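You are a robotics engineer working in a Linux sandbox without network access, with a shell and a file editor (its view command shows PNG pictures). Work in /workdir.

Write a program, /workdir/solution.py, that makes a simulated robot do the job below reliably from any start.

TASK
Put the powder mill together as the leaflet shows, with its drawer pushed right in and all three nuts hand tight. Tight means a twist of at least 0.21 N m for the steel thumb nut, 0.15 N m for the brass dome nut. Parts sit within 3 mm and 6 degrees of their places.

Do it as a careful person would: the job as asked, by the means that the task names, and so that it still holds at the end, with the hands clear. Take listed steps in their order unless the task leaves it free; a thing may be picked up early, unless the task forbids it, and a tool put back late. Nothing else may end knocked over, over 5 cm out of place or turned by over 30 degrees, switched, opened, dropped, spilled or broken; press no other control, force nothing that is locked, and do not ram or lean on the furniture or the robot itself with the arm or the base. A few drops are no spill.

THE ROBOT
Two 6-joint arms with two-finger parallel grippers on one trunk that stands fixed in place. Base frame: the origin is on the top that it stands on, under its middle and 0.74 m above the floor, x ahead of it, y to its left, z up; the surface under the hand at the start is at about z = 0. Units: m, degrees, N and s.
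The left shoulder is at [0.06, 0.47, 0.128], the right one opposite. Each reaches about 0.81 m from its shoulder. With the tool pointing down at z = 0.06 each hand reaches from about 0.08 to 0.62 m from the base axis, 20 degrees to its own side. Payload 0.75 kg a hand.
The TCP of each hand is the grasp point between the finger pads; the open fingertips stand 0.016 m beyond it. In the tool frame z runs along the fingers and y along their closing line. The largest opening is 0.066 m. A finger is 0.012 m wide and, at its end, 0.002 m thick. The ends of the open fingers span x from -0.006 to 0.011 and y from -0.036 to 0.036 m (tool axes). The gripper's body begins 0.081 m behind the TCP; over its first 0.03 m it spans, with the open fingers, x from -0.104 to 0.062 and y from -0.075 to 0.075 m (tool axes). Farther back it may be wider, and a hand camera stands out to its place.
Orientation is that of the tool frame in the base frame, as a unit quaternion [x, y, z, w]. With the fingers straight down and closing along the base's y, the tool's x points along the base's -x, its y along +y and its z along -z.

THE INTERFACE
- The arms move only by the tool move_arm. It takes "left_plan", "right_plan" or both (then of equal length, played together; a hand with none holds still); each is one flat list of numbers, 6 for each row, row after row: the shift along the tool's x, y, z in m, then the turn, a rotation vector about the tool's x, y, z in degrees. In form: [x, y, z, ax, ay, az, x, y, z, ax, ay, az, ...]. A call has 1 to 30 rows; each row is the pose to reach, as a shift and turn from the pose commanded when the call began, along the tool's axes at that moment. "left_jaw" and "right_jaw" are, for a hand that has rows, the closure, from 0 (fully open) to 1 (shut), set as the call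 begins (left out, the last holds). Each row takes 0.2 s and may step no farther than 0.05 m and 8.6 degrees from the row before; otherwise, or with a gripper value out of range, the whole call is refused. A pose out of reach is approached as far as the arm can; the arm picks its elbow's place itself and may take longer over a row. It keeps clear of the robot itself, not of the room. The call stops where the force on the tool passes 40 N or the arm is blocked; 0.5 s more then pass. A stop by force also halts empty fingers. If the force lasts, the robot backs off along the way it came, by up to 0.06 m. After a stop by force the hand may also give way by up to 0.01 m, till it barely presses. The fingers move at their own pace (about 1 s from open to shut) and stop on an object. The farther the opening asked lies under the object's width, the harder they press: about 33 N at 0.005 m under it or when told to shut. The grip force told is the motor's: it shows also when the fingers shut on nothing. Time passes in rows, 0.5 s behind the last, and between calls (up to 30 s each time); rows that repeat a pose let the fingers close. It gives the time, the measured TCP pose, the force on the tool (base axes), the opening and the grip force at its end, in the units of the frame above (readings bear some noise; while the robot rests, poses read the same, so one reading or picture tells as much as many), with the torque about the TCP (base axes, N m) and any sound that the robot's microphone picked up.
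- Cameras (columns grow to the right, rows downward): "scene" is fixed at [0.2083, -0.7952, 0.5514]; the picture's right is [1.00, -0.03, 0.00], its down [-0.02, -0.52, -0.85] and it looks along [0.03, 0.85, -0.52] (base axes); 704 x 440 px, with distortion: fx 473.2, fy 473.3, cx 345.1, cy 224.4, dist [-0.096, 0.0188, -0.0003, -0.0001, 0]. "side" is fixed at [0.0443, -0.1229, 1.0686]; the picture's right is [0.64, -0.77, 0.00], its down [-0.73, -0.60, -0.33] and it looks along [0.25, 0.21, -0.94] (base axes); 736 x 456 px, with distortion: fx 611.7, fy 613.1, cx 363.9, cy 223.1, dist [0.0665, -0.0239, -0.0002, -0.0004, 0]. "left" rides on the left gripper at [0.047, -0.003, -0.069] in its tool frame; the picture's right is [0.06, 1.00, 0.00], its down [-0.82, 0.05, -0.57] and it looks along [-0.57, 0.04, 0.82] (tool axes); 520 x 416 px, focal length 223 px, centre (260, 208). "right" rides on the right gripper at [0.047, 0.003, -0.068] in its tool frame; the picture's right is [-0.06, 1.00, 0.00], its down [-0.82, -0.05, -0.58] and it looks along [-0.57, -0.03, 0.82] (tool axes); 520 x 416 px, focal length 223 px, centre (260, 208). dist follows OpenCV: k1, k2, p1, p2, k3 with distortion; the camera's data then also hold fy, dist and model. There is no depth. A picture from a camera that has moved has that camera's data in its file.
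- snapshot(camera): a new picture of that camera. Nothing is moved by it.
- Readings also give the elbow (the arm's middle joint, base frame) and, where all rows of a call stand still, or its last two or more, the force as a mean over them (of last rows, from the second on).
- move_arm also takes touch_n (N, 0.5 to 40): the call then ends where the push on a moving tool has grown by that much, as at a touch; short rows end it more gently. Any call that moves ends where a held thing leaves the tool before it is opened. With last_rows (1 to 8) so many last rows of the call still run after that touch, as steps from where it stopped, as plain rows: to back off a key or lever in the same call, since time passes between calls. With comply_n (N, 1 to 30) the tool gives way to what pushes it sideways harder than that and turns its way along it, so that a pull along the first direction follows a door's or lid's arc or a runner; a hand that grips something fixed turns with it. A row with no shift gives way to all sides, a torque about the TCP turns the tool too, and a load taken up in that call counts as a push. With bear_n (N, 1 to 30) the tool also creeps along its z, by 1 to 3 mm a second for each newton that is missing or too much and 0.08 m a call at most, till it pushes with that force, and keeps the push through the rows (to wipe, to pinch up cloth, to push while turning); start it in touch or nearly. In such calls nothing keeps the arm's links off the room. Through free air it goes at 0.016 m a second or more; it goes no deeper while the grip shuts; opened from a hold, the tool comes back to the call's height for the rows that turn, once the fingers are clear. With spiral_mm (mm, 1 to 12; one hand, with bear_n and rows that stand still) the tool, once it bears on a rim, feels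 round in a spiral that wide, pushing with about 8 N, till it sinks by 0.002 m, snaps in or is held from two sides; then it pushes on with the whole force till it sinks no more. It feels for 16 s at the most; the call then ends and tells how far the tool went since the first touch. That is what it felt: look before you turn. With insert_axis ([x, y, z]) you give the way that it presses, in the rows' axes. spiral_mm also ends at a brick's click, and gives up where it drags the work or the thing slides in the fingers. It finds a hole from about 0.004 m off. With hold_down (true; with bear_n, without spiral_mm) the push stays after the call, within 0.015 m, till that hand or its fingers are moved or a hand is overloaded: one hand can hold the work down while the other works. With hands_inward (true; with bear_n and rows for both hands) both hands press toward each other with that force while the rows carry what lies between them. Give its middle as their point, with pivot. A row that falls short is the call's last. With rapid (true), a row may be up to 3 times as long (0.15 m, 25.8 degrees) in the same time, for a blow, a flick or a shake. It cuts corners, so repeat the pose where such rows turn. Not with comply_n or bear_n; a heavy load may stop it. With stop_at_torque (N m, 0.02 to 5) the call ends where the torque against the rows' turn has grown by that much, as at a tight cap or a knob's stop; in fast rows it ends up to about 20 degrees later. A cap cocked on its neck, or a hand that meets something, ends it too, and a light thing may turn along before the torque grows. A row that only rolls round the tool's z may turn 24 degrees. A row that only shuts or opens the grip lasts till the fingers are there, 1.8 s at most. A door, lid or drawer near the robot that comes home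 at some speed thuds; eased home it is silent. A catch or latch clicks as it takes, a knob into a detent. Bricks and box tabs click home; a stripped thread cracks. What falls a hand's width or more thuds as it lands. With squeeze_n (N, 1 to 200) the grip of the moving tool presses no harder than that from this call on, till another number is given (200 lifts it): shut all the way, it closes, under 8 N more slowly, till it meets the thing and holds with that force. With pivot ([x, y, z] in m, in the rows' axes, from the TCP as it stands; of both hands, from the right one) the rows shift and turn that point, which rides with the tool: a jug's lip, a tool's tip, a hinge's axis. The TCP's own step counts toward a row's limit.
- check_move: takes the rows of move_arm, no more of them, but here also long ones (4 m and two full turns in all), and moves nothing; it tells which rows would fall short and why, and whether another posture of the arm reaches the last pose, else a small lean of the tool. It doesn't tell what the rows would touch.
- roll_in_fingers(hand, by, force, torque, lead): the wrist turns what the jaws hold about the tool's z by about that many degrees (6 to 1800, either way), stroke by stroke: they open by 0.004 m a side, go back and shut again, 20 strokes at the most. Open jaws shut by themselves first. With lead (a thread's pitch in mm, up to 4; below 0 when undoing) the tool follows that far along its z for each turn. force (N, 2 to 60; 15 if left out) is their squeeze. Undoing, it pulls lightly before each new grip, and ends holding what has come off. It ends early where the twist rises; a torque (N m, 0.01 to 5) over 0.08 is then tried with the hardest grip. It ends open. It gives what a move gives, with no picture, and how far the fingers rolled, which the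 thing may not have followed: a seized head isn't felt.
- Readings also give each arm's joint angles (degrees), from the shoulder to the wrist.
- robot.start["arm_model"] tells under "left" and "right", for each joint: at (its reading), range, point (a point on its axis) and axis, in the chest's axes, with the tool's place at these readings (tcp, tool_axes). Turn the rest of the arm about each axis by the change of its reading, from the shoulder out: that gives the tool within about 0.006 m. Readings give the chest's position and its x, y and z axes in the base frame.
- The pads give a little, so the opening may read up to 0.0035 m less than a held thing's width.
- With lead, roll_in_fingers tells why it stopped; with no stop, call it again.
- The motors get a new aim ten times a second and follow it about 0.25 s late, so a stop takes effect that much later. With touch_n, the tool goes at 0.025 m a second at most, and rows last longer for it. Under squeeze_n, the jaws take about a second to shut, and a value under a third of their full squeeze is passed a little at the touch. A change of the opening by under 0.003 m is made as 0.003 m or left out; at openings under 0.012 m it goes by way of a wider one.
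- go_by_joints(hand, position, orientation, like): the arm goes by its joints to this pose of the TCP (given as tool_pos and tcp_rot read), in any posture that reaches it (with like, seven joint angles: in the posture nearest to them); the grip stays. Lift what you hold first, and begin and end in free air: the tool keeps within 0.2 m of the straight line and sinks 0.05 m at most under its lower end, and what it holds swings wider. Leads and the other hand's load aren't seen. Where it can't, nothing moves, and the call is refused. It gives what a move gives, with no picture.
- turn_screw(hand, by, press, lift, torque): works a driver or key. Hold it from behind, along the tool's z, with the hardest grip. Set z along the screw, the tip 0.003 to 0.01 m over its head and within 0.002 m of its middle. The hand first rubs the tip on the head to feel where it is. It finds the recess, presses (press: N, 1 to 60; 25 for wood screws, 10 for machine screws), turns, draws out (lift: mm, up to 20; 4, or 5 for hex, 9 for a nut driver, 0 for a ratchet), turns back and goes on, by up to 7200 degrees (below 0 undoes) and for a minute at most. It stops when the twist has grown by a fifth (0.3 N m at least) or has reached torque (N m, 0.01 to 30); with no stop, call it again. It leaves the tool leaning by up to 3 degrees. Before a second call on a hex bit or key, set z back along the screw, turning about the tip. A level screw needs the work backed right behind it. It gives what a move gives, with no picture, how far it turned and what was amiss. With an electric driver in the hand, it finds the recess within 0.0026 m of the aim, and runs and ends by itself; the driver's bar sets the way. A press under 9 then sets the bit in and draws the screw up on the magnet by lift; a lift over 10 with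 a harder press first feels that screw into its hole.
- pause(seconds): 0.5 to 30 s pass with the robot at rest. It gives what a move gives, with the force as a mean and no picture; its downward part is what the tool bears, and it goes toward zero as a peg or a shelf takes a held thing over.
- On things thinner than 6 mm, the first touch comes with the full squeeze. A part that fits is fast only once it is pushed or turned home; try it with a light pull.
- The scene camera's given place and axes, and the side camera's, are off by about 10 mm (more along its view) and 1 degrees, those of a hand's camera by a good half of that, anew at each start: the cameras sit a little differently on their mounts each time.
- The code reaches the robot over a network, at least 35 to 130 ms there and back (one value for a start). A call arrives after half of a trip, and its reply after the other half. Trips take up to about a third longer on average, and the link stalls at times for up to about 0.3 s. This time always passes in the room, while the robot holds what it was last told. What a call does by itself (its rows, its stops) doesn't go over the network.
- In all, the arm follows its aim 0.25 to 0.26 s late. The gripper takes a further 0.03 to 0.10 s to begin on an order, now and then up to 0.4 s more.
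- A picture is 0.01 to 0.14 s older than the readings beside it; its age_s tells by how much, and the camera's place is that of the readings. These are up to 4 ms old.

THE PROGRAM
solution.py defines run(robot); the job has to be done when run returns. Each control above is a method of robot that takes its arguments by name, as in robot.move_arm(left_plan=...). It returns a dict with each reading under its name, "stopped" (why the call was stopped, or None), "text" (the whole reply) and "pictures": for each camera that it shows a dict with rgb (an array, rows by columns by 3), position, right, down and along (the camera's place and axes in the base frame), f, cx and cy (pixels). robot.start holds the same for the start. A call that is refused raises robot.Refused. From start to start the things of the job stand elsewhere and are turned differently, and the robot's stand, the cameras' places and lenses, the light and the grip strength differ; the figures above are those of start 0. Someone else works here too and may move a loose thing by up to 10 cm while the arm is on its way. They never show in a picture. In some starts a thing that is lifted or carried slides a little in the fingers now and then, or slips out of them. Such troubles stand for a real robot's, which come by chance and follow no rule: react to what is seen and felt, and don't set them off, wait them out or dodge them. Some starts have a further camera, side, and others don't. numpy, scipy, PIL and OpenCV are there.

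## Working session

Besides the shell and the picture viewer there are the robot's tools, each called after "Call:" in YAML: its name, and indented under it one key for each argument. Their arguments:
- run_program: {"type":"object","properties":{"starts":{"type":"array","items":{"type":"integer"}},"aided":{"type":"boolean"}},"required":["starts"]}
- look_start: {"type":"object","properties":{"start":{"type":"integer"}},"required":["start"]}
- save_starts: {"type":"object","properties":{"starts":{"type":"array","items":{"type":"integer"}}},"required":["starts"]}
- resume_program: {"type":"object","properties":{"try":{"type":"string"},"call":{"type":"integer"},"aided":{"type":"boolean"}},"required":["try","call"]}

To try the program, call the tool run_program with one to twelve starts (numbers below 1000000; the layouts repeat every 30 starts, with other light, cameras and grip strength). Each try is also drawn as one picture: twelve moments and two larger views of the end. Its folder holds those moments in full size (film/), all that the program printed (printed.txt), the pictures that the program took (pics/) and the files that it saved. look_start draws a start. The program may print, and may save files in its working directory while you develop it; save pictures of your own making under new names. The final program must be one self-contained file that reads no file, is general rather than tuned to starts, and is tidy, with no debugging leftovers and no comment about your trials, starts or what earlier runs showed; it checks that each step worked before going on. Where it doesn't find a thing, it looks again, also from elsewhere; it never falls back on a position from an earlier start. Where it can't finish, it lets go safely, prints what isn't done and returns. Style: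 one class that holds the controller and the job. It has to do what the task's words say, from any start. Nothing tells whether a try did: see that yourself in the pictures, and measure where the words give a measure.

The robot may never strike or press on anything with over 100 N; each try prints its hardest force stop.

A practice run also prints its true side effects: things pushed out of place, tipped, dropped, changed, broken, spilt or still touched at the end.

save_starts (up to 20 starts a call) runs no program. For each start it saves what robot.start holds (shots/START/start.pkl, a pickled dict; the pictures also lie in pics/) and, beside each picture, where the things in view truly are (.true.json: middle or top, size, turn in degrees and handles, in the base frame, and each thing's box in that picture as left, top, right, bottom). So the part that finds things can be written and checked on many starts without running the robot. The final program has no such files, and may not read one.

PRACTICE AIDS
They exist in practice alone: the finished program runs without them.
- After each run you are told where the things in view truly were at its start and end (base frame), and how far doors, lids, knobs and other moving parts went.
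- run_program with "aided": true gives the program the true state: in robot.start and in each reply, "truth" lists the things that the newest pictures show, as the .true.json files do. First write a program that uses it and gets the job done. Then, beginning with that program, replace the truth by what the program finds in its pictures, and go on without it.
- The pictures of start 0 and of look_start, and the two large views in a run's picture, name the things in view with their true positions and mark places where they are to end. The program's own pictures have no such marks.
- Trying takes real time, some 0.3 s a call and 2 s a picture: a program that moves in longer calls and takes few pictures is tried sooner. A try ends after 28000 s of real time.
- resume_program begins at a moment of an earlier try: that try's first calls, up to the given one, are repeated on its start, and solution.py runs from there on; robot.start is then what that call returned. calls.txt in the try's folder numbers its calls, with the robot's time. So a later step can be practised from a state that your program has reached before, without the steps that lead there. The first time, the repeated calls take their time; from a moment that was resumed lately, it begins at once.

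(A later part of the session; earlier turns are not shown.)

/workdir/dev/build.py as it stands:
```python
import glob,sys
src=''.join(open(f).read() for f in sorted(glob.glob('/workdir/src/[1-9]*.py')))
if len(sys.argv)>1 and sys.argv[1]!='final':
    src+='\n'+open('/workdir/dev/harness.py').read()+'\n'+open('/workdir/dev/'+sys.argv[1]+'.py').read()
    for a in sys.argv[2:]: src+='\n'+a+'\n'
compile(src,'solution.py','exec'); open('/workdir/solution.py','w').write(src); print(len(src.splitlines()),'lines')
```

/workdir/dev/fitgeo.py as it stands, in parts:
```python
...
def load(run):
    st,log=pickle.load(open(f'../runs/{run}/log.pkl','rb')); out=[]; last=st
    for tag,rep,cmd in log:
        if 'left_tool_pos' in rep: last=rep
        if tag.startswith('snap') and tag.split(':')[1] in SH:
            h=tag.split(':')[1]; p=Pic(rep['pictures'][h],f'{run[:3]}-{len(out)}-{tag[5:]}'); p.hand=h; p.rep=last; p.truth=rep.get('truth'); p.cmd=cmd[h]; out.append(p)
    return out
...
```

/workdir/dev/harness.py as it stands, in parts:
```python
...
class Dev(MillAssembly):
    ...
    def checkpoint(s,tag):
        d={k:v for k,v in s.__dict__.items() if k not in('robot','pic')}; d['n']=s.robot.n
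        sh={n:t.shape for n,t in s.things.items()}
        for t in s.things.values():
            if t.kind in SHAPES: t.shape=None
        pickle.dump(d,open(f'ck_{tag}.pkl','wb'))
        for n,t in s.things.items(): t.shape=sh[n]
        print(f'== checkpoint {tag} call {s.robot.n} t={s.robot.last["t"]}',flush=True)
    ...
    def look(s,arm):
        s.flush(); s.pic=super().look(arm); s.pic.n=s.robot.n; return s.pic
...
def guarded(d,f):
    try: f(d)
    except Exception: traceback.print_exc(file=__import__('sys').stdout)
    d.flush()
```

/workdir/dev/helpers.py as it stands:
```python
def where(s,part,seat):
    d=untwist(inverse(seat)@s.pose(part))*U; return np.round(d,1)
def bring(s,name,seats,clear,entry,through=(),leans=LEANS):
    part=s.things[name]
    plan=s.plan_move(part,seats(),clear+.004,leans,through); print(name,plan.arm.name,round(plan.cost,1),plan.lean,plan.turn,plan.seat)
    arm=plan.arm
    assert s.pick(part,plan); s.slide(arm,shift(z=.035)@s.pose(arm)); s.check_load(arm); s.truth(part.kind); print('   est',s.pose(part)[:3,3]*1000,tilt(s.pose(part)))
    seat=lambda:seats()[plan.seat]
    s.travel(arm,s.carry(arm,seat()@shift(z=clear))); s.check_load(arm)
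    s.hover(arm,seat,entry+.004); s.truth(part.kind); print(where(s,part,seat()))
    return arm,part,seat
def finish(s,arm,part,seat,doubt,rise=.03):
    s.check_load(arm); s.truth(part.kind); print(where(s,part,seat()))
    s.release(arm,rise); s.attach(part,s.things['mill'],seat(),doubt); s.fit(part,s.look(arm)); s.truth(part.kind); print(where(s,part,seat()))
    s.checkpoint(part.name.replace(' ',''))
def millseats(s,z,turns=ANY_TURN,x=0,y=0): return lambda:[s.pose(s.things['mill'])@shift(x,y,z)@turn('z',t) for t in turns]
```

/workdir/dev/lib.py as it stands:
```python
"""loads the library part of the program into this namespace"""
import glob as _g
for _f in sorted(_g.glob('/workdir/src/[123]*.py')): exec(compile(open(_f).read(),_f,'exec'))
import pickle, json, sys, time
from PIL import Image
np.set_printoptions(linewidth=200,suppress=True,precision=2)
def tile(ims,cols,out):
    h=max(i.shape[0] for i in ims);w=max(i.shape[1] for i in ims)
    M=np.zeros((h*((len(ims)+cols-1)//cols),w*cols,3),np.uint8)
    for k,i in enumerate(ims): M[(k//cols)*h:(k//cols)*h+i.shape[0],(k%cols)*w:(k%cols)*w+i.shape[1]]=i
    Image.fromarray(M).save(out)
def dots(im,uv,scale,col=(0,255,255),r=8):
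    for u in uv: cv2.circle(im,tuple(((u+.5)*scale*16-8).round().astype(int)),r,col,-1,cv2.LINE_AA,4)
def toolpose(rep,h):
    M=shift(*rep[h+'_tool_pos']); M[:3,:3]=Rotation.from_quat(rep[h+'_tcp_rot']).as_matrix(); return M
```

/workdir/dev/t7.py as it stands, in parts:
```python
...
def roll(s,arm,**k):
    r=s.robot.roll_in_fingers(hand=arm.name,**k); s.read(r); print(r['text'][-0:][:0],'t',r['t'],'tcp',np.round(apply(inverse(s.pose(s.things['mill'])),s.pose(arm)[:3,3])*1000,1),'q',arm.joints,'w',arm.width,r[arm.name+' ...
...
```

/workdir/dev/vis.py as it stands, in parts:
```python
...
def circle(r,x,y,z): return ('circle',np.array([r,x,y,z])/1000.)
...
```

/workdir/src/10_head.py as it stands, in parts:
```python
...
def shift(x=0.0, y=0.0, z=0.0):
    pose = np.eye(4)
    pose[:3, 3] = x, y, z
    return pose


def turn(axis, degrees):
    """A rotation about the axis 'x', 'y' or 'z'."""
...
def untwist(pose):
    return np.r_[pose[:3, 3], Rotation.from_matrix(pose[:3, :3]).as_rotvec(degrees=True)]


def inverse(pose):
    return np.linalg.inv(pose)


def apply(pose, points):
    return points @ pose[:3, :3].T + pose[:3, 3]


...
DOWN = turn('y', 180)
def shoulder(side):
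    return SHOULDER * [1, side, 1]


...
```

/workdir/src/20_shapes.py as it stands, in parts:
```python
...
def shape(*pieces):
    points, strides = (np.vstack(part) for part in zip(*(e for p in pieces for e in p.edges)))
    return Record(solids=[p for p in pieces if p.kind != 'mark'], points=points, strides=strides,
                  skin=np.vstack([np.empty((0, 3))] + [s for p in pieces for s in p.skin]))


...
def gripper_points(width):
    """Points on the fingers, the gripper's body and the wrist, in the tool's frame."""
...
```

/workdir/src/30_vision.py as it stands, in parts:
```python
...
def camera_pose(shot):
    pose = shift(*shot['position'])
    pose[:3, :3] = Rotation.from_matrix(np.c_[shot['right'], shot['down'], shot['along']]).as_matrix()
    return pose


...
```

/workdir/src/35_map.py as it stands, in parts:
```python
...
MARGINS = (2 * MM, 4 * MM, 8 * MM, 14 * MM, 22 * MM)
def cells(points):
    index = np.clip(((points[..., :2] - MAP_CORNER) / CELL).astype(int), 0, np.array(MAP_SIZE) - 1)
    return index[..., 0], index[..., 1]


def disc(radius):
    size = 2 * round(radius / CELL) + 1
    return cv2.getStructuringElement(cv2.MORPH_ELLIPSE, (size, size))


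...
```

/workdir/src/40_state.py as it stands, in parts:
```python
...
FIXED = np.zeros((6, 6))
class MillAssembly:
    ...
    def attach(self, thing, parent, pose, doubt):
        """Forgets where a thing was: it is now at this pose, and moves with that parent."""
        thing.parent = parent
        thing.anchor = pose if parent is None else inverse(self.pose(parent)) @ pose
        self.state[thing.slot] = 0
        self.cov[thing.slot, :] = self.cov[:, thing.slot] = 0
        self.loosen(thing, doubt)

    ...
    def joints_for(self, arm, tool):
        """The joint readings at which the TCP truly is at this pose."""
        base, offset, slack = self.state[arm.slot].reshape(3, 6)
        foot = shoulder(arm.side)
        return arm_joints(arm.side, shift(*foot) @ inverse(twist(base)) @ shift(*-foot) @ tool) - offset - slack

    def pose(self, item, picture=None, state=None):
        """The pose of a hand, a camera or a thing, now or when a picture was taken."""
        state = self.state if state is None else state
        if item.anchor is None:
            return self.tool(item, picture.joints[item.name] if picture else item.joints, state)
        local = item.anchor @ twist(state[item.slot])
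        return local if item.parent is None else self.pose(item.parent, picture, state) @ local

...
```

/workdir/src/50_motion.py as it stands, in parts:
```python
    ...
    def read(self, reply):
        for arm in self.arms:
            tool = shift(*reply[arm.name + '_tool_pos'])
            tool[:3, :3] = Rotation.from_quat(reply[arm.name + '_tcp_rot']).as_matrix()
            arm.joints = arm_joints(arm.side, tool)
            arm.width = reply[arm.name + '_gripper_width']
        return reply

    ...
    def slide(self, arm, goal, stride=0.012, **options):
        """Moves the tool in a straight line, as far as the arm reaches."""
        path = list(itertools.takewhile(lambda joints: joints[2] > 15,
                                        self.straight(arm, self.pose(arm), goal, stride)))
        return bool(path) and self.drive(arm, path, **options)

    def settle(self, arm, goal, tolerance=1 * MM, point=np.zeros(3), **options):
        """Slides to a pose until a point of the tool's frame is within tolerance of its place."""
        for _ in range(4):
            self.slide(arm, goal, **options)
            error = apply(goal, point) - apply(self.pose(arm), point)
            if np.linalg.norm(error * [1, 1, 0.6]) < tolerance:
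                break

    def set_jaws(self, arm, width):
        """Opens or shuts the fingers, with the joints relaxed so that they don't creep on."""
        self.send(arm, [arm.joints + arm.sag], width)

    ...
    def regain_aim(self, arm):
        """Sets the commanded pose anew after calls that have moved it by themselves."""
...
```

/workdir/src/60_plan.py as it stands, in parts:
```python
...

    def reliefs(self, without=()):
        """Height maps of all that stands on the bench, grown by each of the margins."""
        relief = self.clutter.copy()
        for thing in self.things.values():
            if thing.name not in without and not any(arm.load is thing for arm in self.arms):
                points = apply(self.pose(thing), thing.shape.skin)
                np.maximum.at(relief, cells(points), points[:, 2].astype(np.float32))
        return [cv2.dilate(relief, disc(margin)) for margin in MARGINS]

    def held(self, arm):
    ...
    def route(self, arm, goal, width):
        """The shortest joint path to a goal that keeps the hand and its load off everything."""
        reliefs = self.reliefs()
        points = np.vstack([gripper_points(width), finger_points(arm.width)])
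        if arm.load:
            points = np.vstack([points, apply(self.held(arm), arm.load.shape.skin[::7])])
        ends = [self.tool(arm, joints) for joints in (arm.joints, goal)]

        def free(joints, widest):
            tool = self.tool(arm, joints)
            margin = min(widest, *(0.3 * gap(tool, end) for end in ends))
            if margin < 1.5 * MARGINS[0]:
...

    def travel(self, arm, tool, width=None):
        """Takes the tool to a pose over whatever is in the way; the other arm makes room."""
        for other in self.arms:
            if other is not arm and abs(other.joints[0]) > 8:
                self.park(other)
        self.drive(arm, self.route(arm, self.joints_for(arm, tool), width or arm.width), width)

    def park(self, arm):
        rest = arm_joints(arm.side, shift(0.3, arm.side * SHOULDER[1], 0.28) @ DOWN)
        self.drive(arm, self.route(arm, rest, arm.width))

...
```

View /workdir/runs/019_start2/film.png

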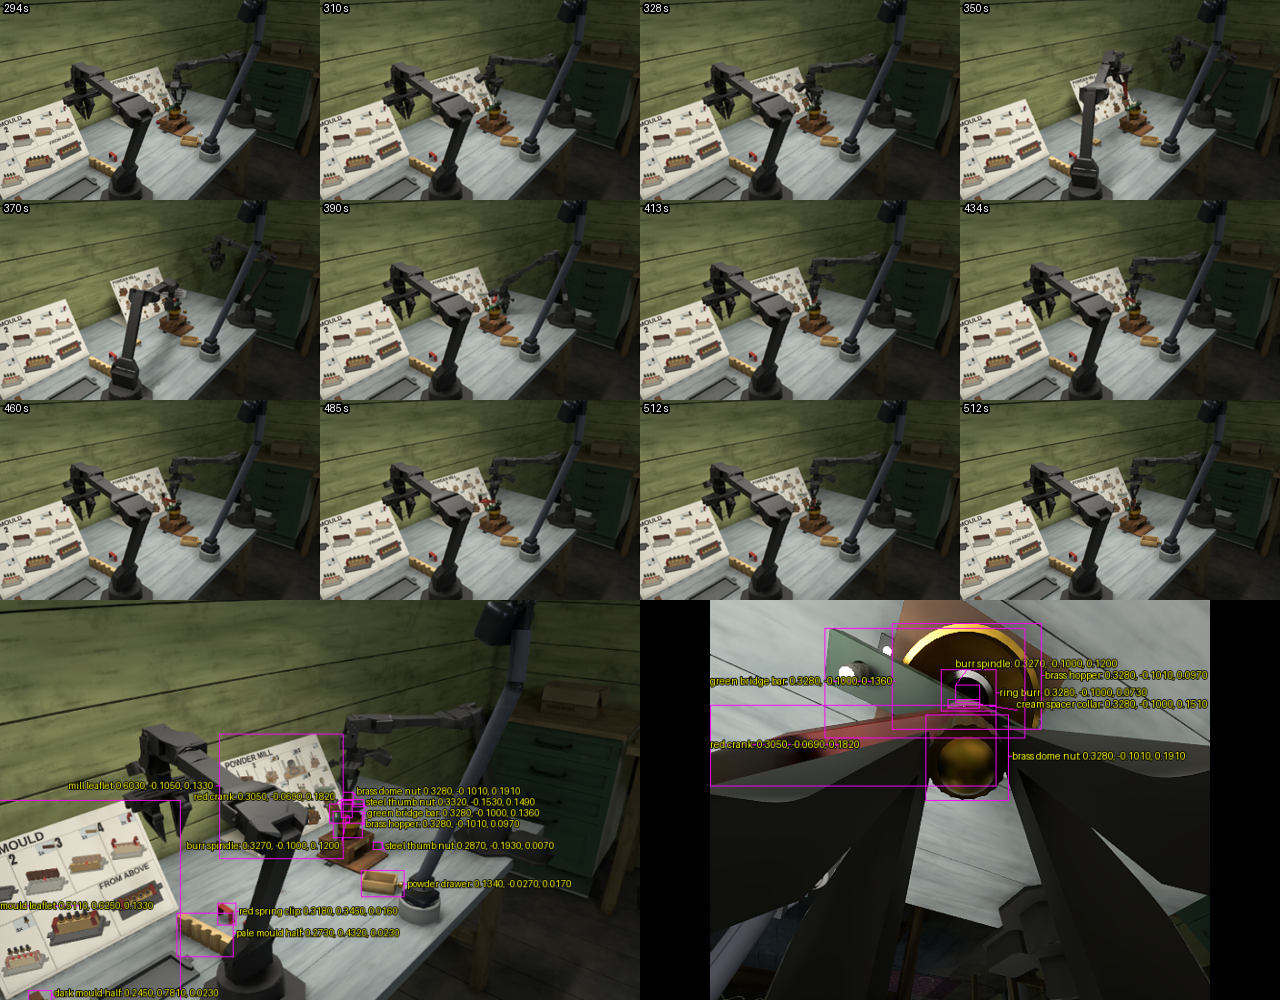

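```bash
cd /workdir/dev; python - <<'E'
import re
p='/workdir/src/60_plan.py'; s=open(p).read()
s=s.replace('''    def reliefs(self, without=()):
        """Height maps of all that stands on the bench, grown by each of the margins."""
        relief = self.clutter.copy()
        for thing in self.things.values():
            if thing.name not in without and not any(arm.load is thing for arm in self.arms):
                points = apply(self.pose(thing), thing.shape.skin)
                np.maximum.at(relief, cells(points), points[:, 2].astype(np.float32))
        return [cv2.dilate(relief, disc(margin)) for margin in MARGINS]
''','''    def other(self, arm):
        return self.arms[arm is self.arms[0]]

    def reliefs(self, without=(), hand=None):
        """Height maps of all that stands on the bench, grown by each of the margins."""
        clouds = [apply(self.pose(thing), thing.shape.skin) for thing in self.things.values()
                  if thing.name not in without and not any(arm.load is thing for arm in self.arms)]
        if hand:
            clouds.append(apply(self.pose(hand), gripper_points(hand.width)))
        points, relief = np.vstack([np.zeros((1, 3)), *clouds]), self.clutter.copy()
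        np.maximum.at(relief, cells(points), points[:, 2].astype(np.float32))
        return [cv2.dilate(relief, disc(margin)) for margin in MARGINS]
''')
s=s.replace("        reliefs = self.reliefs()\n        points = np.vstack([gripper_points(width)","        reliefs = self.reliefs(hand=self.other(arm))\n        points = np.vstack([gripper_points(width)")
s=s.replace('''    def travel(self, arm, tool, width=None):
        """Takes the tool to a pose over whatever is in the way; the other arm makes room."""
        for other in self.arms:
            if other is not arm and abs(other.joints[0]) > 8:
                self.park(other)
''','''    def travel(self, arm, tool, width=None, alone=True):
        """Takes the tool to a pose over whatever is in the way; the other arm makes room."""
        if alone and abs(self.other(arm).joints[0]) > 8:
            self.park(self.other(arm))
''')
open(p,'w').write(s)
E
cat > t9.py <<'E'
exec(open('/workdir/dev/helpers.py').read())
def tr(s,name):
    return [(t['foot_top_z'][0],round(t['yaw'],1),t['tilt']) for t in s.robot.truth if t['name']==name]
def twistof(s,arm): return float(np.dot(s.robot.last[arm.name+'_moment'],s.pose(arm)[:3,2]))
def show(s,arm,tag):
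    print(tag,'t',s.robot.last['t'],'tcp',np.round(apply(inverse(s.pose(s.things['mill'])),s.pose(arm)[:3,3])*1000,1),'roll %.1f lag %.2f'%(arm.joints[5],(arm.aim-arm.joints)[5]),'w',arm.width,'tw %.2f'%twistof(s,arm),tr(s,'brass dome nut'),tr(s,'red crank'))
def over_nut(s,arm,centre):
    x,y,_=centre-shoulder(arm.side)
    for lean in np.arange(0,12,.5):
        tool=shift(*centre)@turn('z',np.degrees(np.arctan2(y,x)))@turn('y',-lean)@DOWN@shift(z=-.009)
        if s.joints_for(arm,tool)[2]>26: break
    return tool
def job(s):
    left,arm=s.arms; mill=s.things['mill']; crank=s.things['crank']
    stop=shift(*s.pose(mill)[:3,3])@turn('z',95)@shift(x=.072,z=.186)@turn('y',-98)
    print(s.joints_for(left,stop),s.joints_for(left,stop@shift(z=-.05)))
    s.travel(left,stop@shift(z=-.05),0,alone=False); print(left.joints,s.robot.last['left_joint angles'],left.aim)
    p=s.look(left); print(mill.agreement,mill.surprise,mill.count)
    s.settle(left,stop,.003); print(untwist(inverse(stop)@s.pose(left))*U); s.look(left);  print(mill.agreement,mill.surprise,mill.count)
    s.robot.snapshot(camera='scene')
    s.checkpoint('blocked')
    z=.185
    for k in range(12):
        s.roll(arm,160-arm.joints[5],stop_at_torque=0.1); st=s.robot.last['stopped']; s.look(arm); show(s,arm,'turn')
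        if st: break
        s.set_jaws(arm,.034); s.roll(arm,-160-arm.joints[5]); 
        z=max(.178,z-.0008)
        s.settle(arm,over_nut(s,arm,apply(s.pose(mill),np.array([0,0,z+.006])))@turn('z',-160),.0012); s.set_jaws(arm,0); show(s,arm,'regrip')
    s.checkpoint('snug')
    for k in range(14):
        if arm.joints[5]>165: break
        s.roll(arm,3 if k<8 else 8); s.look(arm); show(s,arm,'on')
def run(robot): guarded(Dev(robot),job)
E
python build.py t9 "RESUME='/workdir/runs/019_start2/ck_domeon.pkl'"
```

```text
1087 lines
```

Call:
resume_program:
  try: "019_start2"
  call: 309
  aided: true

```text
start 2: the program ran to its end; ended at 505 s after 80 calls; force stops 0; side effects: mill crank nut is still touched; mill crank is still touched; picture: runs/020_start2/film.png
truly, at the start (base frame, m): powder drawer middle [0.134, -0.027, 0.017], turned -61.0 degrees; ring burr middle [0.322, 0.042, 0.011], turned -147.0 degrees; burr spindle middle [0.346, 0.176, 0.078], turned -86.0 degrees; brass hopper middle [0.44, 0.283, 0.027], turned -1.0 degrees; green bridge bar middle [0.207, -0.223, 0.006], turned -48.0 degrees; cream spacer collar middle [0.15, -0.13, 0.009], turned -96.0 degrees; red crank middle [0.415, -0.107, 0.022], turned -105.0 degrees; steel thumb nut middle [0.287, -0.193, 0.007], turned 0.0 degrees; steel thumb nut middle [0.323, -0.239, 0.007], turned 173.0 degrees; brass dome nut middle [0.4, -0.298, 0.011], turned 16.0 degrees; mould leaflet middle [0.511, 0.625, 0.133], turned -86.0 degrees; pale mould half middle [0.273, 0.432, 0.023], turned 9.0 degrees; red spring clip middle [0.318, 0.345, 0.016], turned -91.0 degrees; red spring clip middle [0.224, 0.338, 0.016], turned -79.0 degrees; mill leaflet middle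 [0.603, -0.105, 0.133], turned -87.0 degrees; dark mould half middle [0.245, 0.781, 0.023], turned 0.0 degrees
truly, at the end (base frame, m): powder drawer middle [0.134, -0.027, 0.017], turned -61.0 degrees; ring burr middle [0.328, -0.1, 0.073], turned -158.0 degrees; burr spindle middle [0.327, -0.101, 0.121], turned -141.0 degrees; brass hopper middle [0.328, -0.101, 0.097], turned 143.0 degrees; green bridge bar middle [0.327, -0.1, 0.136], turned -85.0 degrees; cream spacer collar middle [0.327, -0.101, 0.151], turned -83.0 degrees; red crank middle [0.317, -0.064, 0.183], turned 104.0 degrees; steel thumb nut middle [0.287, -0.193, 0.007], turned 0.0 degrees; steel thumb nut middle [0.332, -0.153, 0.149], turned -56.0 degrees; brass dome nut middle [0.326, -0.101, 0.19], turned -166.0 degrees; mill leaflet middle [0.603, -0.105, 0.133], turned -87.0 degrees; red spring clip middle [0.318, 0.345, 0.016], turned -91.0 degrees; red spring clip middle [0.224, 0.338, 0.016], turned -79.0 degrees
1, 43.0, 0)] [(0.161, 110.0, 0)]
regrip t 466.9 tcp [ -0.3   0.3 196.6] roll -160.2 lag -0.06 w 0.0238 tw -0.04 [(0.181, 45.0, 0)] [(0.16, 110.0, 1)]
turn t 470.3 tcp [ -0.6   0.7 195.9] roll 159.0 lag 0.93 w 0.0236 tw -0.05 [(0.18, 86.0, 0)] [(0.16, 110.0, 0)]
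regrip t 476.7 tcp [ -0.1   0.1 195.3] roll -160.0 lag 0.08 w 0.0239 tw -0.08 [(0.18, 88.0, 0)] [(0.16, 110.0, 1)]
turn t 480.3 tcp [ -0.8   0.6 194.9] roll 159.6 lag 0.47 w 0.0239 tw -0.05 [(0.18, 128.0, 0)] [(0.161, 110.0, 0)]
regrip t 488.8 tcp [  0.2   0.1 195. ] roll -160.1 lag 0.16 w 0.0239 tw -0.03 [(0.179, 132.0, 0)] [(0.159, 110.0, 1)]
  #362 move_arm {'stopped': 'stopped in row 14 (right hand): the torque grew by the amount asked; the commanded pose is now the measured one', 'stopped in row 14 (right hand)': 'the torque grew by the amount asked; the commanded pose is now the measured one'}
turn t 492.0 tcp [ -2.7   3.4 193.7] roll 106.5 lag 0.00 w 0.0232 tw -0.06 [(0.179, -105.0, 1)] [(0.16, 127.0, 1)]
== checkpoint snug call 363 t=492.0
on t 493.0 tcp [ -2.8   3.4 193.5] roll 107.6 lag 1.87 w 0.0232 tw -0.05 [(0.179, -107.0, 1)] [(0.16, 126.0, 1)]
on t 493.9 tcp [ -2.7   3.6 193.1] roll 110.7 lag 1.82 w 0.0232 tw -0.02 [(0.179, -110.0, 1)] [(0.16, 122.0, 1)]
on t 494.9 tcp [ -2.6   3.7 192.6] roll 113.3 lag 2.20 w 0.0232 tw -0.11 [(0.179, -113.0, 1)] [(0.161, 120.0, 1)]
on t 495.9 tcp [ -2.5   3.6 192.5] roll 116.3 lag 2.23 w 0.0232 tw -0.10 [(0.179, -116.0, 1)] [(0.161, 117.0, 1)]
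on t 496.9 tcp [ -2.4   3.4 193. ] roll 119.3 lag 2.15 w 0.0232 tw -0.04 [(0.179, -119.0, 1)] [(0.161, 114.0, 1)]
on t 497.9 tcp [ -2.3   3.7 193. ] roll 122.2 lag 2.32 w 0.0232 tw -0.10 [(0.179, -122.0, 1)] [(0.161, 111.0, 1)]
on t 498.9 tcp [ -1.8   3.7 194.2] roll 125.4 lag 2.11 w 0.0232 tw -0.09 [(0.179, -125.0, 1)] [(0.161, 108.0, 1)]
on t 499.9 tcp [ -1.7   3.5 194.6] roll 128.1 lag 2.37 w 0.0232 tw -0.14 [(0.179, -128.0, 1)] [(0.161, 106.0, 1)]
on t 500.9 tcp [ -1.4   3.9 194.6] roll 136.3 lag 2.20 w 0.0232 tw -0.15 [(0.179, -135.0, 1)] [(0.161, 105.0, 1)]
on t 501.9 tcp [ -1.    3.6 194.5] roll 144.1 lag 2.36 w 0.0232 tw -0.19 [(0.179, -143.0, 1)] [(0.161, 105.0, 1)]
on t 502.9 tcp [ -0.5   3.3 194.5] roll 151.9 lag 2.54 w 0.0232 tw -0.21 [(0.179, -151.0, 1)] [(0.161, 105.0, 1)]
on t 503.8 tcp [ -0.1   2.8 194.3] roll 159.9 lag 2.63 w 0.0232 tw -0.20 [(0.179, -158.0, 1)] [(0.161, 105.0, 1)]
on t 504.8 tcp [  0.3   2.9 195. ] roll 167.9 lag 2.60 w 0.0232 tw -0.29 [(0.179, -166.0, 1)] [(0.161, 104.0, 1)]
```

```bash
cd /workdir/dev; cut -c1-260 ../runs/020_start2/printed.txt | head -30
```

```text
[ 51.49  18.28 108.77 123.4   42.77  40.84] [ 46.96  11.43 117.84 120.5   46.96  40.98]
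[ 46.66  11.85 116.97 119.63  47.7   41.55] [46.6, 11.9, 0.0, 117.0, 119.7, 47.9, 41.4] [ 46.95  11.17 116.29 120.4   47.    41.42]
0.700202415347679 1.4949998193356124 109
[ 0.57 -0.67  0.48 -0.4   0.18 -0.06]
0.700202415347679 1.4949998193356124 109
== checkpoint blocked call 314 t=410.8
turn t 415.0 tcp [ -0.5  -0.2 199. ] roll 159.5 lag 0.43 w 0.0234 tw -0.02 [(0.184, -121.0, 0)] [(0.158, -59.0, 2)]
regrip t 423.0 tcp [ -0.2  -0.1 200.5] roll -160.0 lag -0.05 w 0.0239 tw 0.05 [(0.184, -121.0, 0)] [(0.158, -59.0, 2)]
turn t 427.3 tcp [ -0.2  -0.1 200.5] roll 159.7 lag 0.30 w 0.0239 tw -0.07 [(0.184, -80.0, 0)] [(0.159, 110.0, 1)]
regrip t 433.8 tcp [ -1.    1.1 198.9] roll -160.2 lag 0.02 w 0.0239 tw 0.02 [(0.184, -80.0, 1)] [(0.158, 110.0, 2)]
turn t 437.1 tcp [ -1.    0.3 198.2] roll 159.4 lag 0.59 w 0.0239 tw -0.09 [(0.183, -39.0, 0)] [(0.16, 110.0, 0)]
regrip t 444.1 tcp [ -0.4   1.2 197.6] roll -159.9 lag -0.07 w 0.0234 tw -0.00 [(0.183, -39.0, 0)] [(0.16, 110.0, 1)]
turn t 447.5 tcp [ -0.6   0.8 197. ] roll 159.2 lag 0.70 w 0.0234 tw 0.00 [(0.182, 2.0, 0)] [(0.161, 110.0, 0)]
regrip t 455.1 tcp [  0.6   0.8 196.6] roll -160.3 lag -0.06 w 0.0241 tw 0.01 [(0.182, 3.0, 0)] [(0.16, 110.0, 0)]
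turn t 460.9 tcp [ -0.1   0.9 196. ] roll 159.2 lag 0.78 w 0.0241 tw -0.02 [(0.181, 43.0, 0)] [(0.161, 110.0, 0)]
regrip t 466.9 tcp [ -0.3   0.3 196.6] roll -160.2 lag -0.06 w 0.0238 tw -0.04 [(0.181, 45.0, 0)] [(0.16, 110.0, 1)]
turn t 470.3 tcp [ -0.6   0.7 195.9] roll 159.0 lag 0.93 w 0.0236 tw -0.05 [(0.18, 86.0, 0)] [(0.16, 110.0, 0)]
regrip t 476.7 tcp [ -0.1   0.1 195.3] roll -160.0 lag 0.08 w 0.0239 tw -0.08 [(0.18, 88.0, 0)] [(0.16, 110.0, 1)]
turn t 480.3 tcp [ -0.8   0.6 194.9] roll 159.6 lag 0.47 w 0.0239 tw -0.05 [(0.18, 128.0, 0)] [(0.161, 110.0, 0)]
regrip t 488.8 tcp [  0.2   0.1 195. ] roll -160.1 lag 0.16 w 0.0239 tw -0.03 [(0.179, 132.0, 0)] [(0.159, 110.0, 1)]
  #362 move_arm {'stopped': 'stopped in row 14 (right hand): the torque grew by the amount asked; the commanded pose is now the measured one', 'stopped in row 14 (right hand)': 'the torque grew by the amount asked; the commanded pose is now the measured one'}
turn t 492.0 tcp [ -2.7   3.4 193.7] roll 106.5 lag 0.00 w 0.0232 tw -0.06 [(0.179, -105.0, 1)] [(0.16, 127.0, 1)]
== checkpoint snug call 363 t=492.0
on t 493.0 tcp [ -2.8   3.4 193.5] roll 107.6 lag 1.87 w 0.0232 tw -0.05 [(0.179, -107.0, 1)] [(0.16, 126.0, 1)]
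on t 493.9 tcp [ -2.7   3.6 193.1] roll 110.7 lag 1.82 w 0.0232 tw -0.02 [(0.179, -110.0, 1)] [(0.16, 122.0, 1)]
on t 494.9 tcp [ -2.6   3.7 192.6] roll 113.3 lag 2.20 w 0.0232 tw -0.11 [(0.179, -113.0, 1)] [(0.161, 120.0, 1)]
on t 495.9 tcp [ -2.5   3.6 192.5] roll 116.3 lag 2.23 w 0.0232 tw -0.10 [(0.179, -116.0, 1)] [(0.161, 117.0, 1)]
on t 496.9 tcp [ -2.4   3.4 193. ] roll 119.3 lag 2.15 w 0.0232 tw -0.04 [(0.179, -119.0, 1)] [(0.161, 114.0, 1)]
on t 497.9 tcp [ -2.3   3.7 193. ] roll 122.2 lag 2.32 w 0.0232 tw -0.10 [(0.179, -122.0, 1)] [(0.161, 111.0, 1)]
on t 498.9 tcp [ -1.8   3.7 194.2] roll 125.4 lag 2.11 w 0.0232 tw -0.09 [(0.179, -125.0, 1)] [(0.161, 108.0, 1)]
```

```bash
cd /workdir/dev; sed -n '2,/^def job/p' t9.py | sed '$d' >> helpers.py; cat > t10.py <<'E'
exec(open('/workdir/dev/helpers.py').read())
def rollhold(s,arm,deg,step=8,hold=4):
    n=int(np.ceil(abs(deg)/step)); rows=np.outer(np.r_[np.arange(1,n+1)/n,[1]*hold],[0,0,0,0,0,deg])
    r=s.read(s.robot.move_arm(**{arm.name+'_plan':rows.ravel().tolist()})); arm.aim=arm.aim-arm.side*deg*np.eye(6)[5]; return r
def job(s):
    left,arm=s.arms; mill=s.things['mill']; crank=s.things['crank']
    s.set_jaws(arm,.034); s.regain_aim(arm); s.roll(arm,-160-arm.joints[5]); 
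    s.settle(arm,over_nut(s,arm,apply(s.pose(mill),np.array([0,0,.179+.006])))@turn('z',-160),.0012); s.set_jaws(arm,0); show(s,arm,'regrip')
    for k in range(19):
        r=rollhold(s,arm,16)
        if k%2: s.look(arm)
        show(s,arm,'on')
        if k==0: print(r['text'])
    s.checkpoint('tight')
    s.slide(left,s.pose(left)@shift(z=-.06)); s.park(left)
    s.set_jaws(arm,.034); s.roll(arm,-160-arm.joints[5]); s.set_jaws(arm,0); s.roll(arm,270,step=11); s.look(arm); show(s,arm,'round')
    s.set_jaws(arm,.04); s.slide(arm,shift(z=.025)@s.pose(arm)); arm.load=None; s.attach(s.things['dome nut'],mill,s.pose(mill)@shift(z=.179),FIXED)
    s.park(arm); s.look(arm); show(s,arm,'end')
    s.checkpoint('done')
def run(robot): guarded(Dev(robot),job)
E
python build.py t10 "RESUME='/workdir/runs/020_start2/ck_snug.pkl'"
```

```text
1074 lines
```

Call:
resume_program:
  try: "020_start2"
  call: 363
  aided: true

```text
start 2: the program ran to its end; ended at 558 s after 44 calls; force stops 0; side effects: none; picture: runs/021_start2/film.png
truly, at the start (base frame, m): powder drawer middle [0.134, -0.027, 0.017], turned -61.0 degrees; ring burr middle [0.322, 0.042, 0.011], turned -147.0 degrees; burr spindle middle [0.346, 0.176, 0.078], turned -86.0 degrees; brass hopper middle [0.44, 0.283, 0.027], turned -1.0 degrees; green bridge bar middle [0.207, -0.223, 0.006], turned -48.0 degrees; cream spacer collar middle [0.15, -0.13, 0.009], turned -96.0 degrees; red crank middle [0.415, -0.107, 0.022], turned -105.0 degrees; steel thumb nut middle [0.287, -0.193, 0.007], turned 0.0 degrees; steel thumb nut middle [0.323, -0.239, 0.007], turned 173.0 degrees; brass dome nut middle [0.4, -0.298, 0.011], turned 16.0 degrees; mould leaflet middle [0.511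, 0.625, 0.133], turned -86.0 degrees; pale mould half middle [0.273, 0.432, 0.023], turned 9.0 degrees; red spring clip middle [0.318, 0.345, 0.016], turned -91.0 degrees; red spring clip middle [0.224, 0.338, 0.016], turned -79.0 degrees; mill leaflet middle [0.603, -0.105, 0.133], turned -87.0 degrees; dark mould half middle [0.245, 0.781, 0.023], turned 0.0 degrees
truly, at the end (base frame, m): powder drawer middle [0.134, -0.027, 0.017], turned -61.0 degrees; ring burr middle [0.328, -0.1, 0.073], turned -158.0 degrees; burr spindle middle [0.329, -0.1, 0.121], turned 166.0 degrees; brass hopper middle [0.328, -0.101, 0.097], turned 143.0 degrees; green bridge bar middle [0.328, -0.1, 0.136], turned -86.0 degrees; cream spacer collar middle [0.329, -0.099, 0.151], turned -85.0 degrees; red crank middle [0.353, -0.069, 0.182], turned 51.0 degrees; steel thumb nut middle [0.287, -0.193, 0.007], turned 0.0 degrees; steel thumb nut middle [0.332, -0.153, 0.149], turned -57.0 degrees; brass dome nut middle [0.33, -0.098, 0.19], turned 87.0 degrees; pale mould half middle [0.273, 0.432, 0.023], turned 9.0 degrees; red spring clip middle [0.318, 0.345, 0.016], turned -91.0 degrees; red spring clip middle [0.224, 0.338, 0.016], turned -79.0 degrees; mould leaflet middle [0.511, 0.625, 0.133], turned -86.0 degrees; dark mould half middle [0.245, 0.781, 0.023], turned 0.0 degrees
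l -128.6 lag 0.52 w 0.0236 tw -0.16 [(0.179, -135.0, 0)] [(0.16, 106.0, 0)]
on t 504.3 tcp [ -1.5   0.6 194.7] roll -112.9 lag 0.87 w 0.0234 tw -0.17 [(0.178, -149.0, 1)] [(0.16, 105.0, 1)]
on t 506.1 tcp [ -1.4   0.8 195. ] roll -97.1 lag 1.08 w 0.0234 tw -0.25 [(0.178, -164.0, 1)] [(0.16, 105.0, 1)]
on t 508.0 tcp [ -1.4   0.8 194.9] roll -81.1 lag 1.03 w 0.0234 tw -0.26 [(0.178, -179.0, 1)] [(0.16, 104.0, 1)]
on t 509.8 tcp [ -1.    0.6 194.8] roll -65.2 lag 1.16 w 0.0234 tw -0.30 [(0.178, 166.0, 1)] [(0.16, 103.0, 1)]
on t 511.7 tcp [ -0.9   0.4 194.9] roll -49.3 lag 1.25 w 0.0236 tw -0.34 [(0.178, 152.0, 1)] [(0.16, 103.0, 1)]
on t 513.5 tcp [ -1.1  -1.1 194.3] roll -33.4 lag 1.39 w 0.0238 tw -0.36 [(0.178, 140.0, 1)] [(0.16, 102.0, 1)]
on t 515.4 tcp [ -1.2  -2.2 194.5] roll -17.2 lag 1.18 w 0.0232 tw -0.28 [(0.178, 140.0, 1)] [(0.159, 103.0, 1)]
on t 517.2 tcp [ -2.9  -3.3 194.8] roll -0.8 lag 0.73 w 0.0214 tw -0.20 [(0.178, 142.0, 2)] [(0.159, 104.0, 2)]
on t 519.1 tcp [ -4.9  -2.7 194.7] roll 14.6 lag 1.35 w 0.0207 tw -0.30 [(0.178, 141.0, 2)] [(0.159, 105.0, 2)]
on t 520.9 tcp [ -9.   -1.3 195.2] roll 30.9 lag 1.01 w 0.018 tw -0.25 [(0.178, 141.0, 2)] [(0.159, 105.0, 2)]
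  #387 move_arm {'stopped': 'stopped in row 4 (right hand): the held thing left the tool; the commanded pose is now the measured one', 'stopped in row 4 (right hand)': 'the held thing left the tool; the commanded pose is now the measured one'}
on t 522.7 tcp [-15.5   0.1 195.6] roll 47.8 lag 0.17 w 0.0 tw 0.03 [(0.178, 142.0, 2)] [(0.159, 107.0, 2)]
on t 524.5 tcp [-16.6   1.  195.5] roll 63.4 lag 0.58 w 0.0 tw -0.06 [(0.178, 142.0, 2)] [(0.159, 107.0, 2)]
on t 526.5 tcp [-17.8   1.7 195.7] roll 79.8 lag 0.12 w 0.0 tw -0.03 [(0.178, 142.0, 1)] [(0.16, 107.0, 1)]
on t 528.2 tcp [-18.3   2.3 195.8] roll 95.4 lag 0.55 w 0.0 tw -0.03 [(0.178, 143.0, 1)] [(0.16, 107.0, 1)]
on t 530.2 tcp [-17.8   2.1 195.8] roll 111.3 lag 0.67 w 0.0 tw -0.04 [(0.178, 143.0, 1)] [(0.16, 107.0, 1)]
on t 532.0 tcp [-16.8   1.2 195.5] roll 127.3 lag 0.62 w 0.0 tw -0.04 [(0.178, 143.0, 1)] [(0.161, 107.0, 1)]
on t 534.0 tcp [-16.3   1.3 195.2] roll 143.6 lag 0.32 w 0.0 tw -0.07 [(0.178, 143.0, 1)] [(0.161, 107.0, 1)]
== checkpoint tight call 396 t=534.0
round t 552.5 tcp [-20.4 -27.6 197.7] roll 109.9 lag 0.79 w 0.0 tw 0.02 [(0.178, 87.0, 1)] [(0.159, 51.0, 1)]
end t 557.6 tcp [ -60.8 -358.6  291.7] roll 0.5 lag -0.74 w 0.04 tw 0.07 [(0.178, 87.0, 1)] [(0.159, 51.0, 1)]
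== checkpoint done call 407 t=557.6
```

```bash
cd /workdir/dev; cut -c1-200 ../runs/021_start2/printed.txt | head -42
```

```text
regrip t 498.7 tcp [  0.3   0.2 194.3] roll -160.2 lag 0.14 w 0.0236 tw -0.04 [(0.179, -105.0, 0)] [(0.161, 128.0, 0)]
on t 500.5 tcp [  0.4   0.2 194.2] roll -144.6 lag 0.52 w 0.0236 tw -0.02 [(0.179, -120.0, 0)] [(0.16, 112.0, 0)]
t: 500.5
left_tool_pos: [0.3194, -0.0325, 0.1852]
left_tcp_rot: [0.548, -0.518, 0.483, 0.444]
left_force: [-0.6, 0.0, -0.2]
left_mean force: [-0.69, 0.48, -0.4]
left_moment: [-0.07, 0.03, 0.07]
left_gripper_width: 0.0
left_gripper_force: 18.9
left_joint angles: [51.1, 18.6, 0.0, 108.3, 123.6, 43.0, 41.4]
left_elbow: [0.156, 0.3508, 0.393]
right_tool_pos: [0.3303, -0.0977, 0.1936]
right_tcp_rot: [0.983, 0.178, 0.031, 0.025]
right_force: [9.8, 14.4, 10.7]
right_mean force: [8.39, 12.46, 8.74]
right_moment: [-0.32, 0.35, 0.02]
right_gripper_width: 0.0236
right_gripper_force: 27.1
right_joint angles: [56.0, 19.9, 0.0, 69.6, -4.6, 90.1, -144.6]
right_elbow: [0.1481, -0.3391, 0.39]
right joints allow a turn about the tool's z of: [320.0, -30.0]
chest position: [-0.0001, -0.0, 0.1279]
chest axes: [[1.0, 0.0, 0.0001], [0.0, 1.0, 0.0], [-0.0001, 0.0, 1.0]]
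on t 502.3 tcp [ -1.4   0.6 194.7] roll -128.6 lag 0.52 w 0.0236 tw -0.16 [(0.179, -135.0, 0)] [(0.16, 106.0, 0)]
on t 504.3 tcp [ -1.5   0.6 194.7] roll -112.9 lag 0.87 w 0.0234 tw -0.17 [(0.178, -149.0, 1)] [(0.16, 105.0, 1)]
on t 506.1 tcp [ -1.4   0.8 195. ] roll -97.1 lag 1.08 w 0.0234 tw -0.25 [(0.178, -164.0, 1)] [(0.16, 105.0, 1)]
on t 508.0 tcp [ -1.4   0.8 194.9] roll -81.1 lag 1.03 w 0.0234 tw -0.26 [(0.178, -179.0, 1)] [(0.16, 104.0, 1)]
on t 509.8 tcp [ -1.    0.6 194.8] roll -65.2 lag 1.16 w 0.0234 tw -0.30 [(0.178, 166.0, 1)] [(0.16, 103.0, 1)]
on t 511.7 tcp [ -0.9   0.4 194.9] roll -49.3 lag 1.25 w 0.0236 tw -0.34 [(0.178, 152.0, 1)] [(0.16, 103.0, 1)]
on t 513.5 tcp [ -1.1  -1.1 194.3] roll -33.4 lag 1.39 w 0.0238 tw -0.36 [(0.178, 140.0, 1)] [(0.16, 102.0, 1)]
on t 515.4 tcp [ -1.2  -2.2 194.5] roll -17.2 lag 1.18 w 0.0232 tw -0.28 [(0.178, 140.0, 1)] [(0.159, 103.0, 1)]
on t 517.2 tcp [ -2.9  -3.3 194.8] roll -0.8 lag 0.73 w 0.0214 tw -0.20 [(0.178, 142.0, 2)] [(0.159, 104.0, 2)]
on t 519.1 tcp [ -4.9  -2.7 194.7] roll 14.6 lag 1.35 w 0.0207 tw -0.30 [(0.178, 141.0, 2)] [(0.159, 105.0, 2)]
on t 520.9 tcp [ -9.   -1.3 195.2] roll 30.9 lag 1.01 w 0.018 tw -0.25 [(0.178, 141.0, 2)] [(0.159, 105.0, 2)]
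  #387 move_arm {'stopped': 'stopped in row 4 (right hand): the held thing left the tool; the commanded pose is now the measured one', 'stopped in row 4 (right hand)': 'the held thing left the tool; t
on t 522.7 tcp [-15.5   0.1 195.6] roll 47.8 lag 0.17 w 0.0 tw 0.03 [(0.178, 142.0, 2)] [(0.159, 107.0, 2)]
on t 524.5 tcp [-16.6   1.  195.5] roll 63.4 lag 0.58 w 0.0 tw -0.06 [(0.178, 142.0, 2)] [(0.159, 107.0, 2)]
on t 526.5 tcp [-17.8   1.7 195.7] roll 79.8 lag 0.12 w 0.0 tw -0.03 [(0.178, 142.0, 1)] [(0.16, 107.0, 1)]
on t 528.2 tcp [-18.3   2.3 195.8] roll 95.4 lag 0.55 w 0.0 tw -0.03 [(0.178, 143.0, 1)] [(0.16, 107.0, 1)]
on t 530.2 tcp [-17.8   2.1 195.8] roll 111.3 lag 0.67 w 0.0 tw -0.04 [(0.178, 143.0, 1)] [(0.16, 107.0, 1)]
on t 532.0 tcp [-16.8   1.2 195.5] roll 127.3 lag 0.62 w 0.0 tw -0.04 [(0.178, 143.0, 1)] [(0.161, 107.0, 1)]
```

```bash
cd /workdir/dev; cat > pole.py <<'E'
from lib import *
ims=[]
for k in (0,3,9,11,15,22):
    d=pickle.load(open(f'/workdir/shots/{k}/start.pkl','rb')); p=d['pictures']['scene']
    im=(255*(p['rgb']/255.)**.7).astype(np.uint8).copy(); C=inverse(camera_pose(p))
    def px(P):
        q=apply(C,np.array(P,float)); K=np.array([[p['f'],0,p['cx']],[0,p.get('fy',p['f']),p['cy']],[0,0,1]])
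        return cv2.projectPoints(q,np.zeros(3),np.zeros(3),K,np.array(p.get('dist',[0]*5),float))[0][:,0]
    for z in np.arange(0,.5,.1):
        for u in px([(x,0,z) for x in (-.15,-.1,-.05,0,.05)]): cv2.circle(im,tuple(u.round().astype(int)),2,(255,255,0),-1)
    u=px([(0,0,.2)])[0].astype(int); x0=int(np.clip(u[0]-140,0,im.shape[1]-280)); ims.append(im[:330,x0:x0+280]); print(k,p['position'])
tile(ims,6,'/workdir/tmp/a.png')
E
python pole.py
```

```text
0 [ 0.21 -0.8   0.55]
3 [-0.36 -0.58  0.47]
9 [-0.49 -0.52  0.48]
11 [-0.48 -0.44  0.56]
15 [ 0.22 -1.07  0.53]
22 [ 0.56 -0.87  0.45]
```

View /workdir/tmp/a.png

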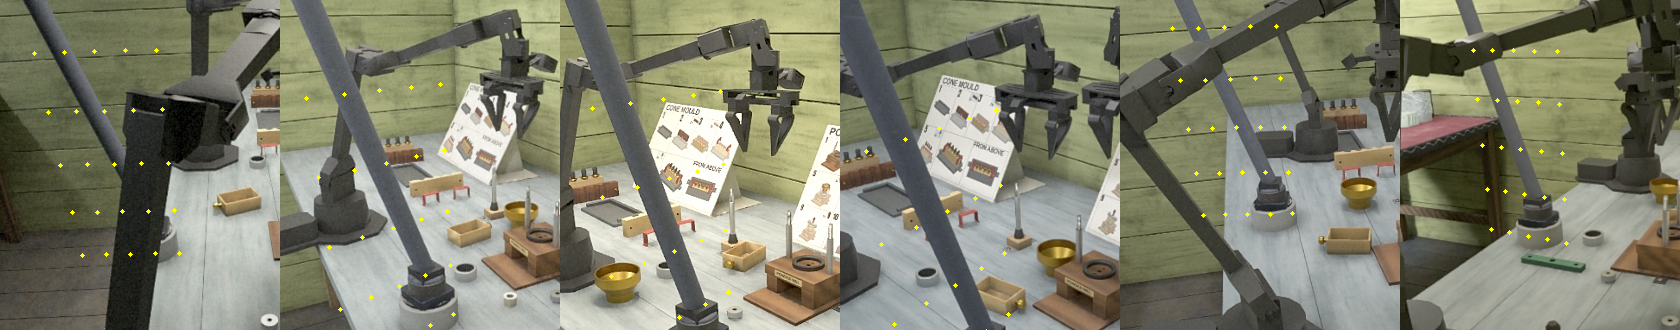

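```bash
cd /workdir/dev; cat > t11.py <<'E'
VIEWS=[(0.27,0.10,90,0),(0.40,0.20,90,0),(0.33,0.30,0,20),(0.25,0.25,-40,10),(0.16,0.20,0,0),(0.28,0.45,80,0)]
def job(s):
    rec=[]
    keep=lambda a,shot: rec.append(dict(arm=a.name,shot=shot,joints={b.name:b.joints for b in s.arms},width=a.width))
    for a in s.arms: keep(a,s.robot.start['pictures'][a.name])
    for a in s.arms: s.regain_aim(a)
    for a in s.arms:
        for x,y,yaw,lean in VIEWS:
            s.travel(a,shift(x,a.side*y,.28)@turn('z',-a.side*yaw)@turn('y',-lean)@DOWN)
            keep(a,s.robot.snapshot(camera=a.name)['pictures'][a.name])
    pickle.dump(dict(start={k:v for k,v in s.robot.start.items() if k!='pictures'},rec=rec),open('survey.pkl','wb'))
def run(robot): guarded(Dev(robot),job)
E
python build.py t11
```

```text
1064 lines
```

Call:
run_program:
  starts: [120,135]
  aided: true

```text
start 120: the program ran to its end; ended at 36 s after 27 calls; force stops 0; side effects: none; picture: runs/022_start120/film.png
truly, at the start (base frame, m): powder drawer middle [0.161, 0.164, 0.017], turned -67.0 degrees; ring burr middle [0.215, 0.397, 0.011], turned -87.0 degrees; burr spindle middle [0.369, 0.305, 0.078], turned -87.0 degrees; brass hopper middle [0.49, 0.28, 0.027], turned 84.0 degrees; green bridge bar middle [0.398, -0.161, 0.006], turned -102.0 degrees; cream spacer collar middle [0.322, -0.353, 0.009], turned -107.0 degrees; red crank middle [0.315, 0.138, 0.022], turned -165.0 degrees; steel thumb nut middle [0.305, -0.085, 0.007], turned 132.0 degrees; steel thumb nut middle [0.228, -0.226, 0.007], turned -22.0 degrees; brass dome nut middle [0.351, -0.272, 0.011], turned 101.0 degrees; mill leaflet middle [0.573, -0.001, 0.133], turned -89.0 degrees; red spring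 clip middle [0.25, 0.469, 0.016], turned -80.0 degrees
truly, at the end (base frame, m): powder drawer middle [0.161, 0.164, 0.017], turned -67.0 degrees; ring burr middle [0.215, 0.397, 0.011], turned -87.0 degrees; burr spindle middle [0.369, 0.305, 0.078], turned -87.0 degrees; brass hopper middle [0.49, 0.28, 0.027], turned 84.0 degrees; green bridge bar middle [0.398, -0.161, 0.006], turned -102.0 degrees; cream spacer collar middle [0.322, -0.353, 0.009], turned -107.0 degrees; red crank middle [0.315, 0.138, 0.022], turned -165.0 degrees; steel thumb nut middle [0.305, -0.085, 0.007], turned 132.0 degrees; steel thumb nut middle [0.228, -0.226, 0.007], turned -22.0 degrees; brass dome nut middle [0.351, -0.272, 0.011], turned 101.0 degrees; red spring clip middle [0.25, 0.469, 0.016], turned -80.0 degrees; red spring clip middle [0.345, 0.474, 0.016], turned -92.0 degrees; pale mould half middle [0.301, 0.561, 0.023], turned 8.0 degrees; mould leaflet middle [0.544, 0.749, 0.133], turned -87.0 degrees

start 135: the program ran to its end; ended at 33 s after 27 calls; force stops 0; side effects: none; picture: runs/022_start135/film.png
truly, at the start (base frame, m): powder drawer middle [0.163, -0.126, 0.017], turned -93.0 degrees; ring burr middle [0.4, 0.002, 0.011], turned 53.0 degrees; burr spindle middle [0.313, 0.098, 0.078], turned -77.0 degrees; brass hopper middle [0.19, 0.078, 0.027], turned 21.0 degrees; green bridge bar middle [0.256, -0.446, 0.006], turned -1.0 degrees; cream spacer collar middle [0.48, -0.546, 0.009], turned -177.0 degrees; red crank middle [0.418, -0.133, 0.022], turned -91.0 degrees; steel thumb nut middle [0.333, -0.325, 0.007], turned -153.0 degrees; steel thumb nut middle [0.46, -0.392, 0.007], turned 70.0 degrees; brass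 dome nut middle [0.407, -0.549, 0.011], turned -163.0 degrees; mould leaflet middle [0.411, 0.566, 0.133], turned -77.0 degrees; pale mould half middle [0.203, 0.34, 0.023], turned 18.0 degrees; red spring clip middle [0.261, 0.26, 0.016], turned -82.0 degrees; red spring clip middle [0.168, 0.24, 0.016], turned -70.0 degrees; dark mould half middle [0.126, 0.682, 0.023], turned 9.0 degrees
truly, at the end (base frame, m): powder drawer middle [0.163, -0.126, 0.017], turned -93.0 degrees; ring burr middle [0.4, 0.002, 0.011], turned 53.0 degrees; burr spindle middle [0.313, 0.098, 0.078], turned -77.0 degrees; brass hopper middle [0.19, 0.078, 0.027], turned 21.0 degrees; green bridge bar middle [0.256, -0.446, 0.006], turned -1.0 degrees; cream spacer collar middle [0.48, -0.546, 0.009], turned -177.0 degrees; red crank middle [0.418, -0.133, 0.022], turned -91.0 degrees; steel thumb nut middle [0.333, -0.325, 0.007], turned -153.0 degrees; steel thumb nut middle [0.46, -0.392, 0.007], turned 70.0 degrees; brass dome nut middle [0.407, -0.549, 0.011], turned -163.0 degrees; mould leaflet middle [0.411, 0.566, 0.133], turned -77.0 degrees; pale mould half middle [0.203, 0.34, 0.023], turned 18.0 degrees; red spring clip middle [0.261, 0.26, 0.016], turned -82.0 degrees; red spring clip middle [0.168, 0.24, 0.016], turned -70.0 degrees; dark mould half middle [0.126, 0.682, 0.023], turned 9.0 degrees; piercing pin middle [0.054, 0.762, 0.042], turned -77.0 degrees
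```

```bash
cd /workdir/dev; cat > sv.py <<'E'
from lib import *
import glob
d=pickle.load(open(glob.glob(f'/workdir/runs/*_start{sys.argv[1]}/survey.pkl')[-1],'rb'))
tile([cv2.resize(r['shot']['rgb'],None,fx=.7,fy=.7,interpolation=cv2.INTER_AREA) for r in d['rec'][2:]],4,'/workdir/tmp/a.png')
E
python sv.py 120
```

```text
(no output)
```

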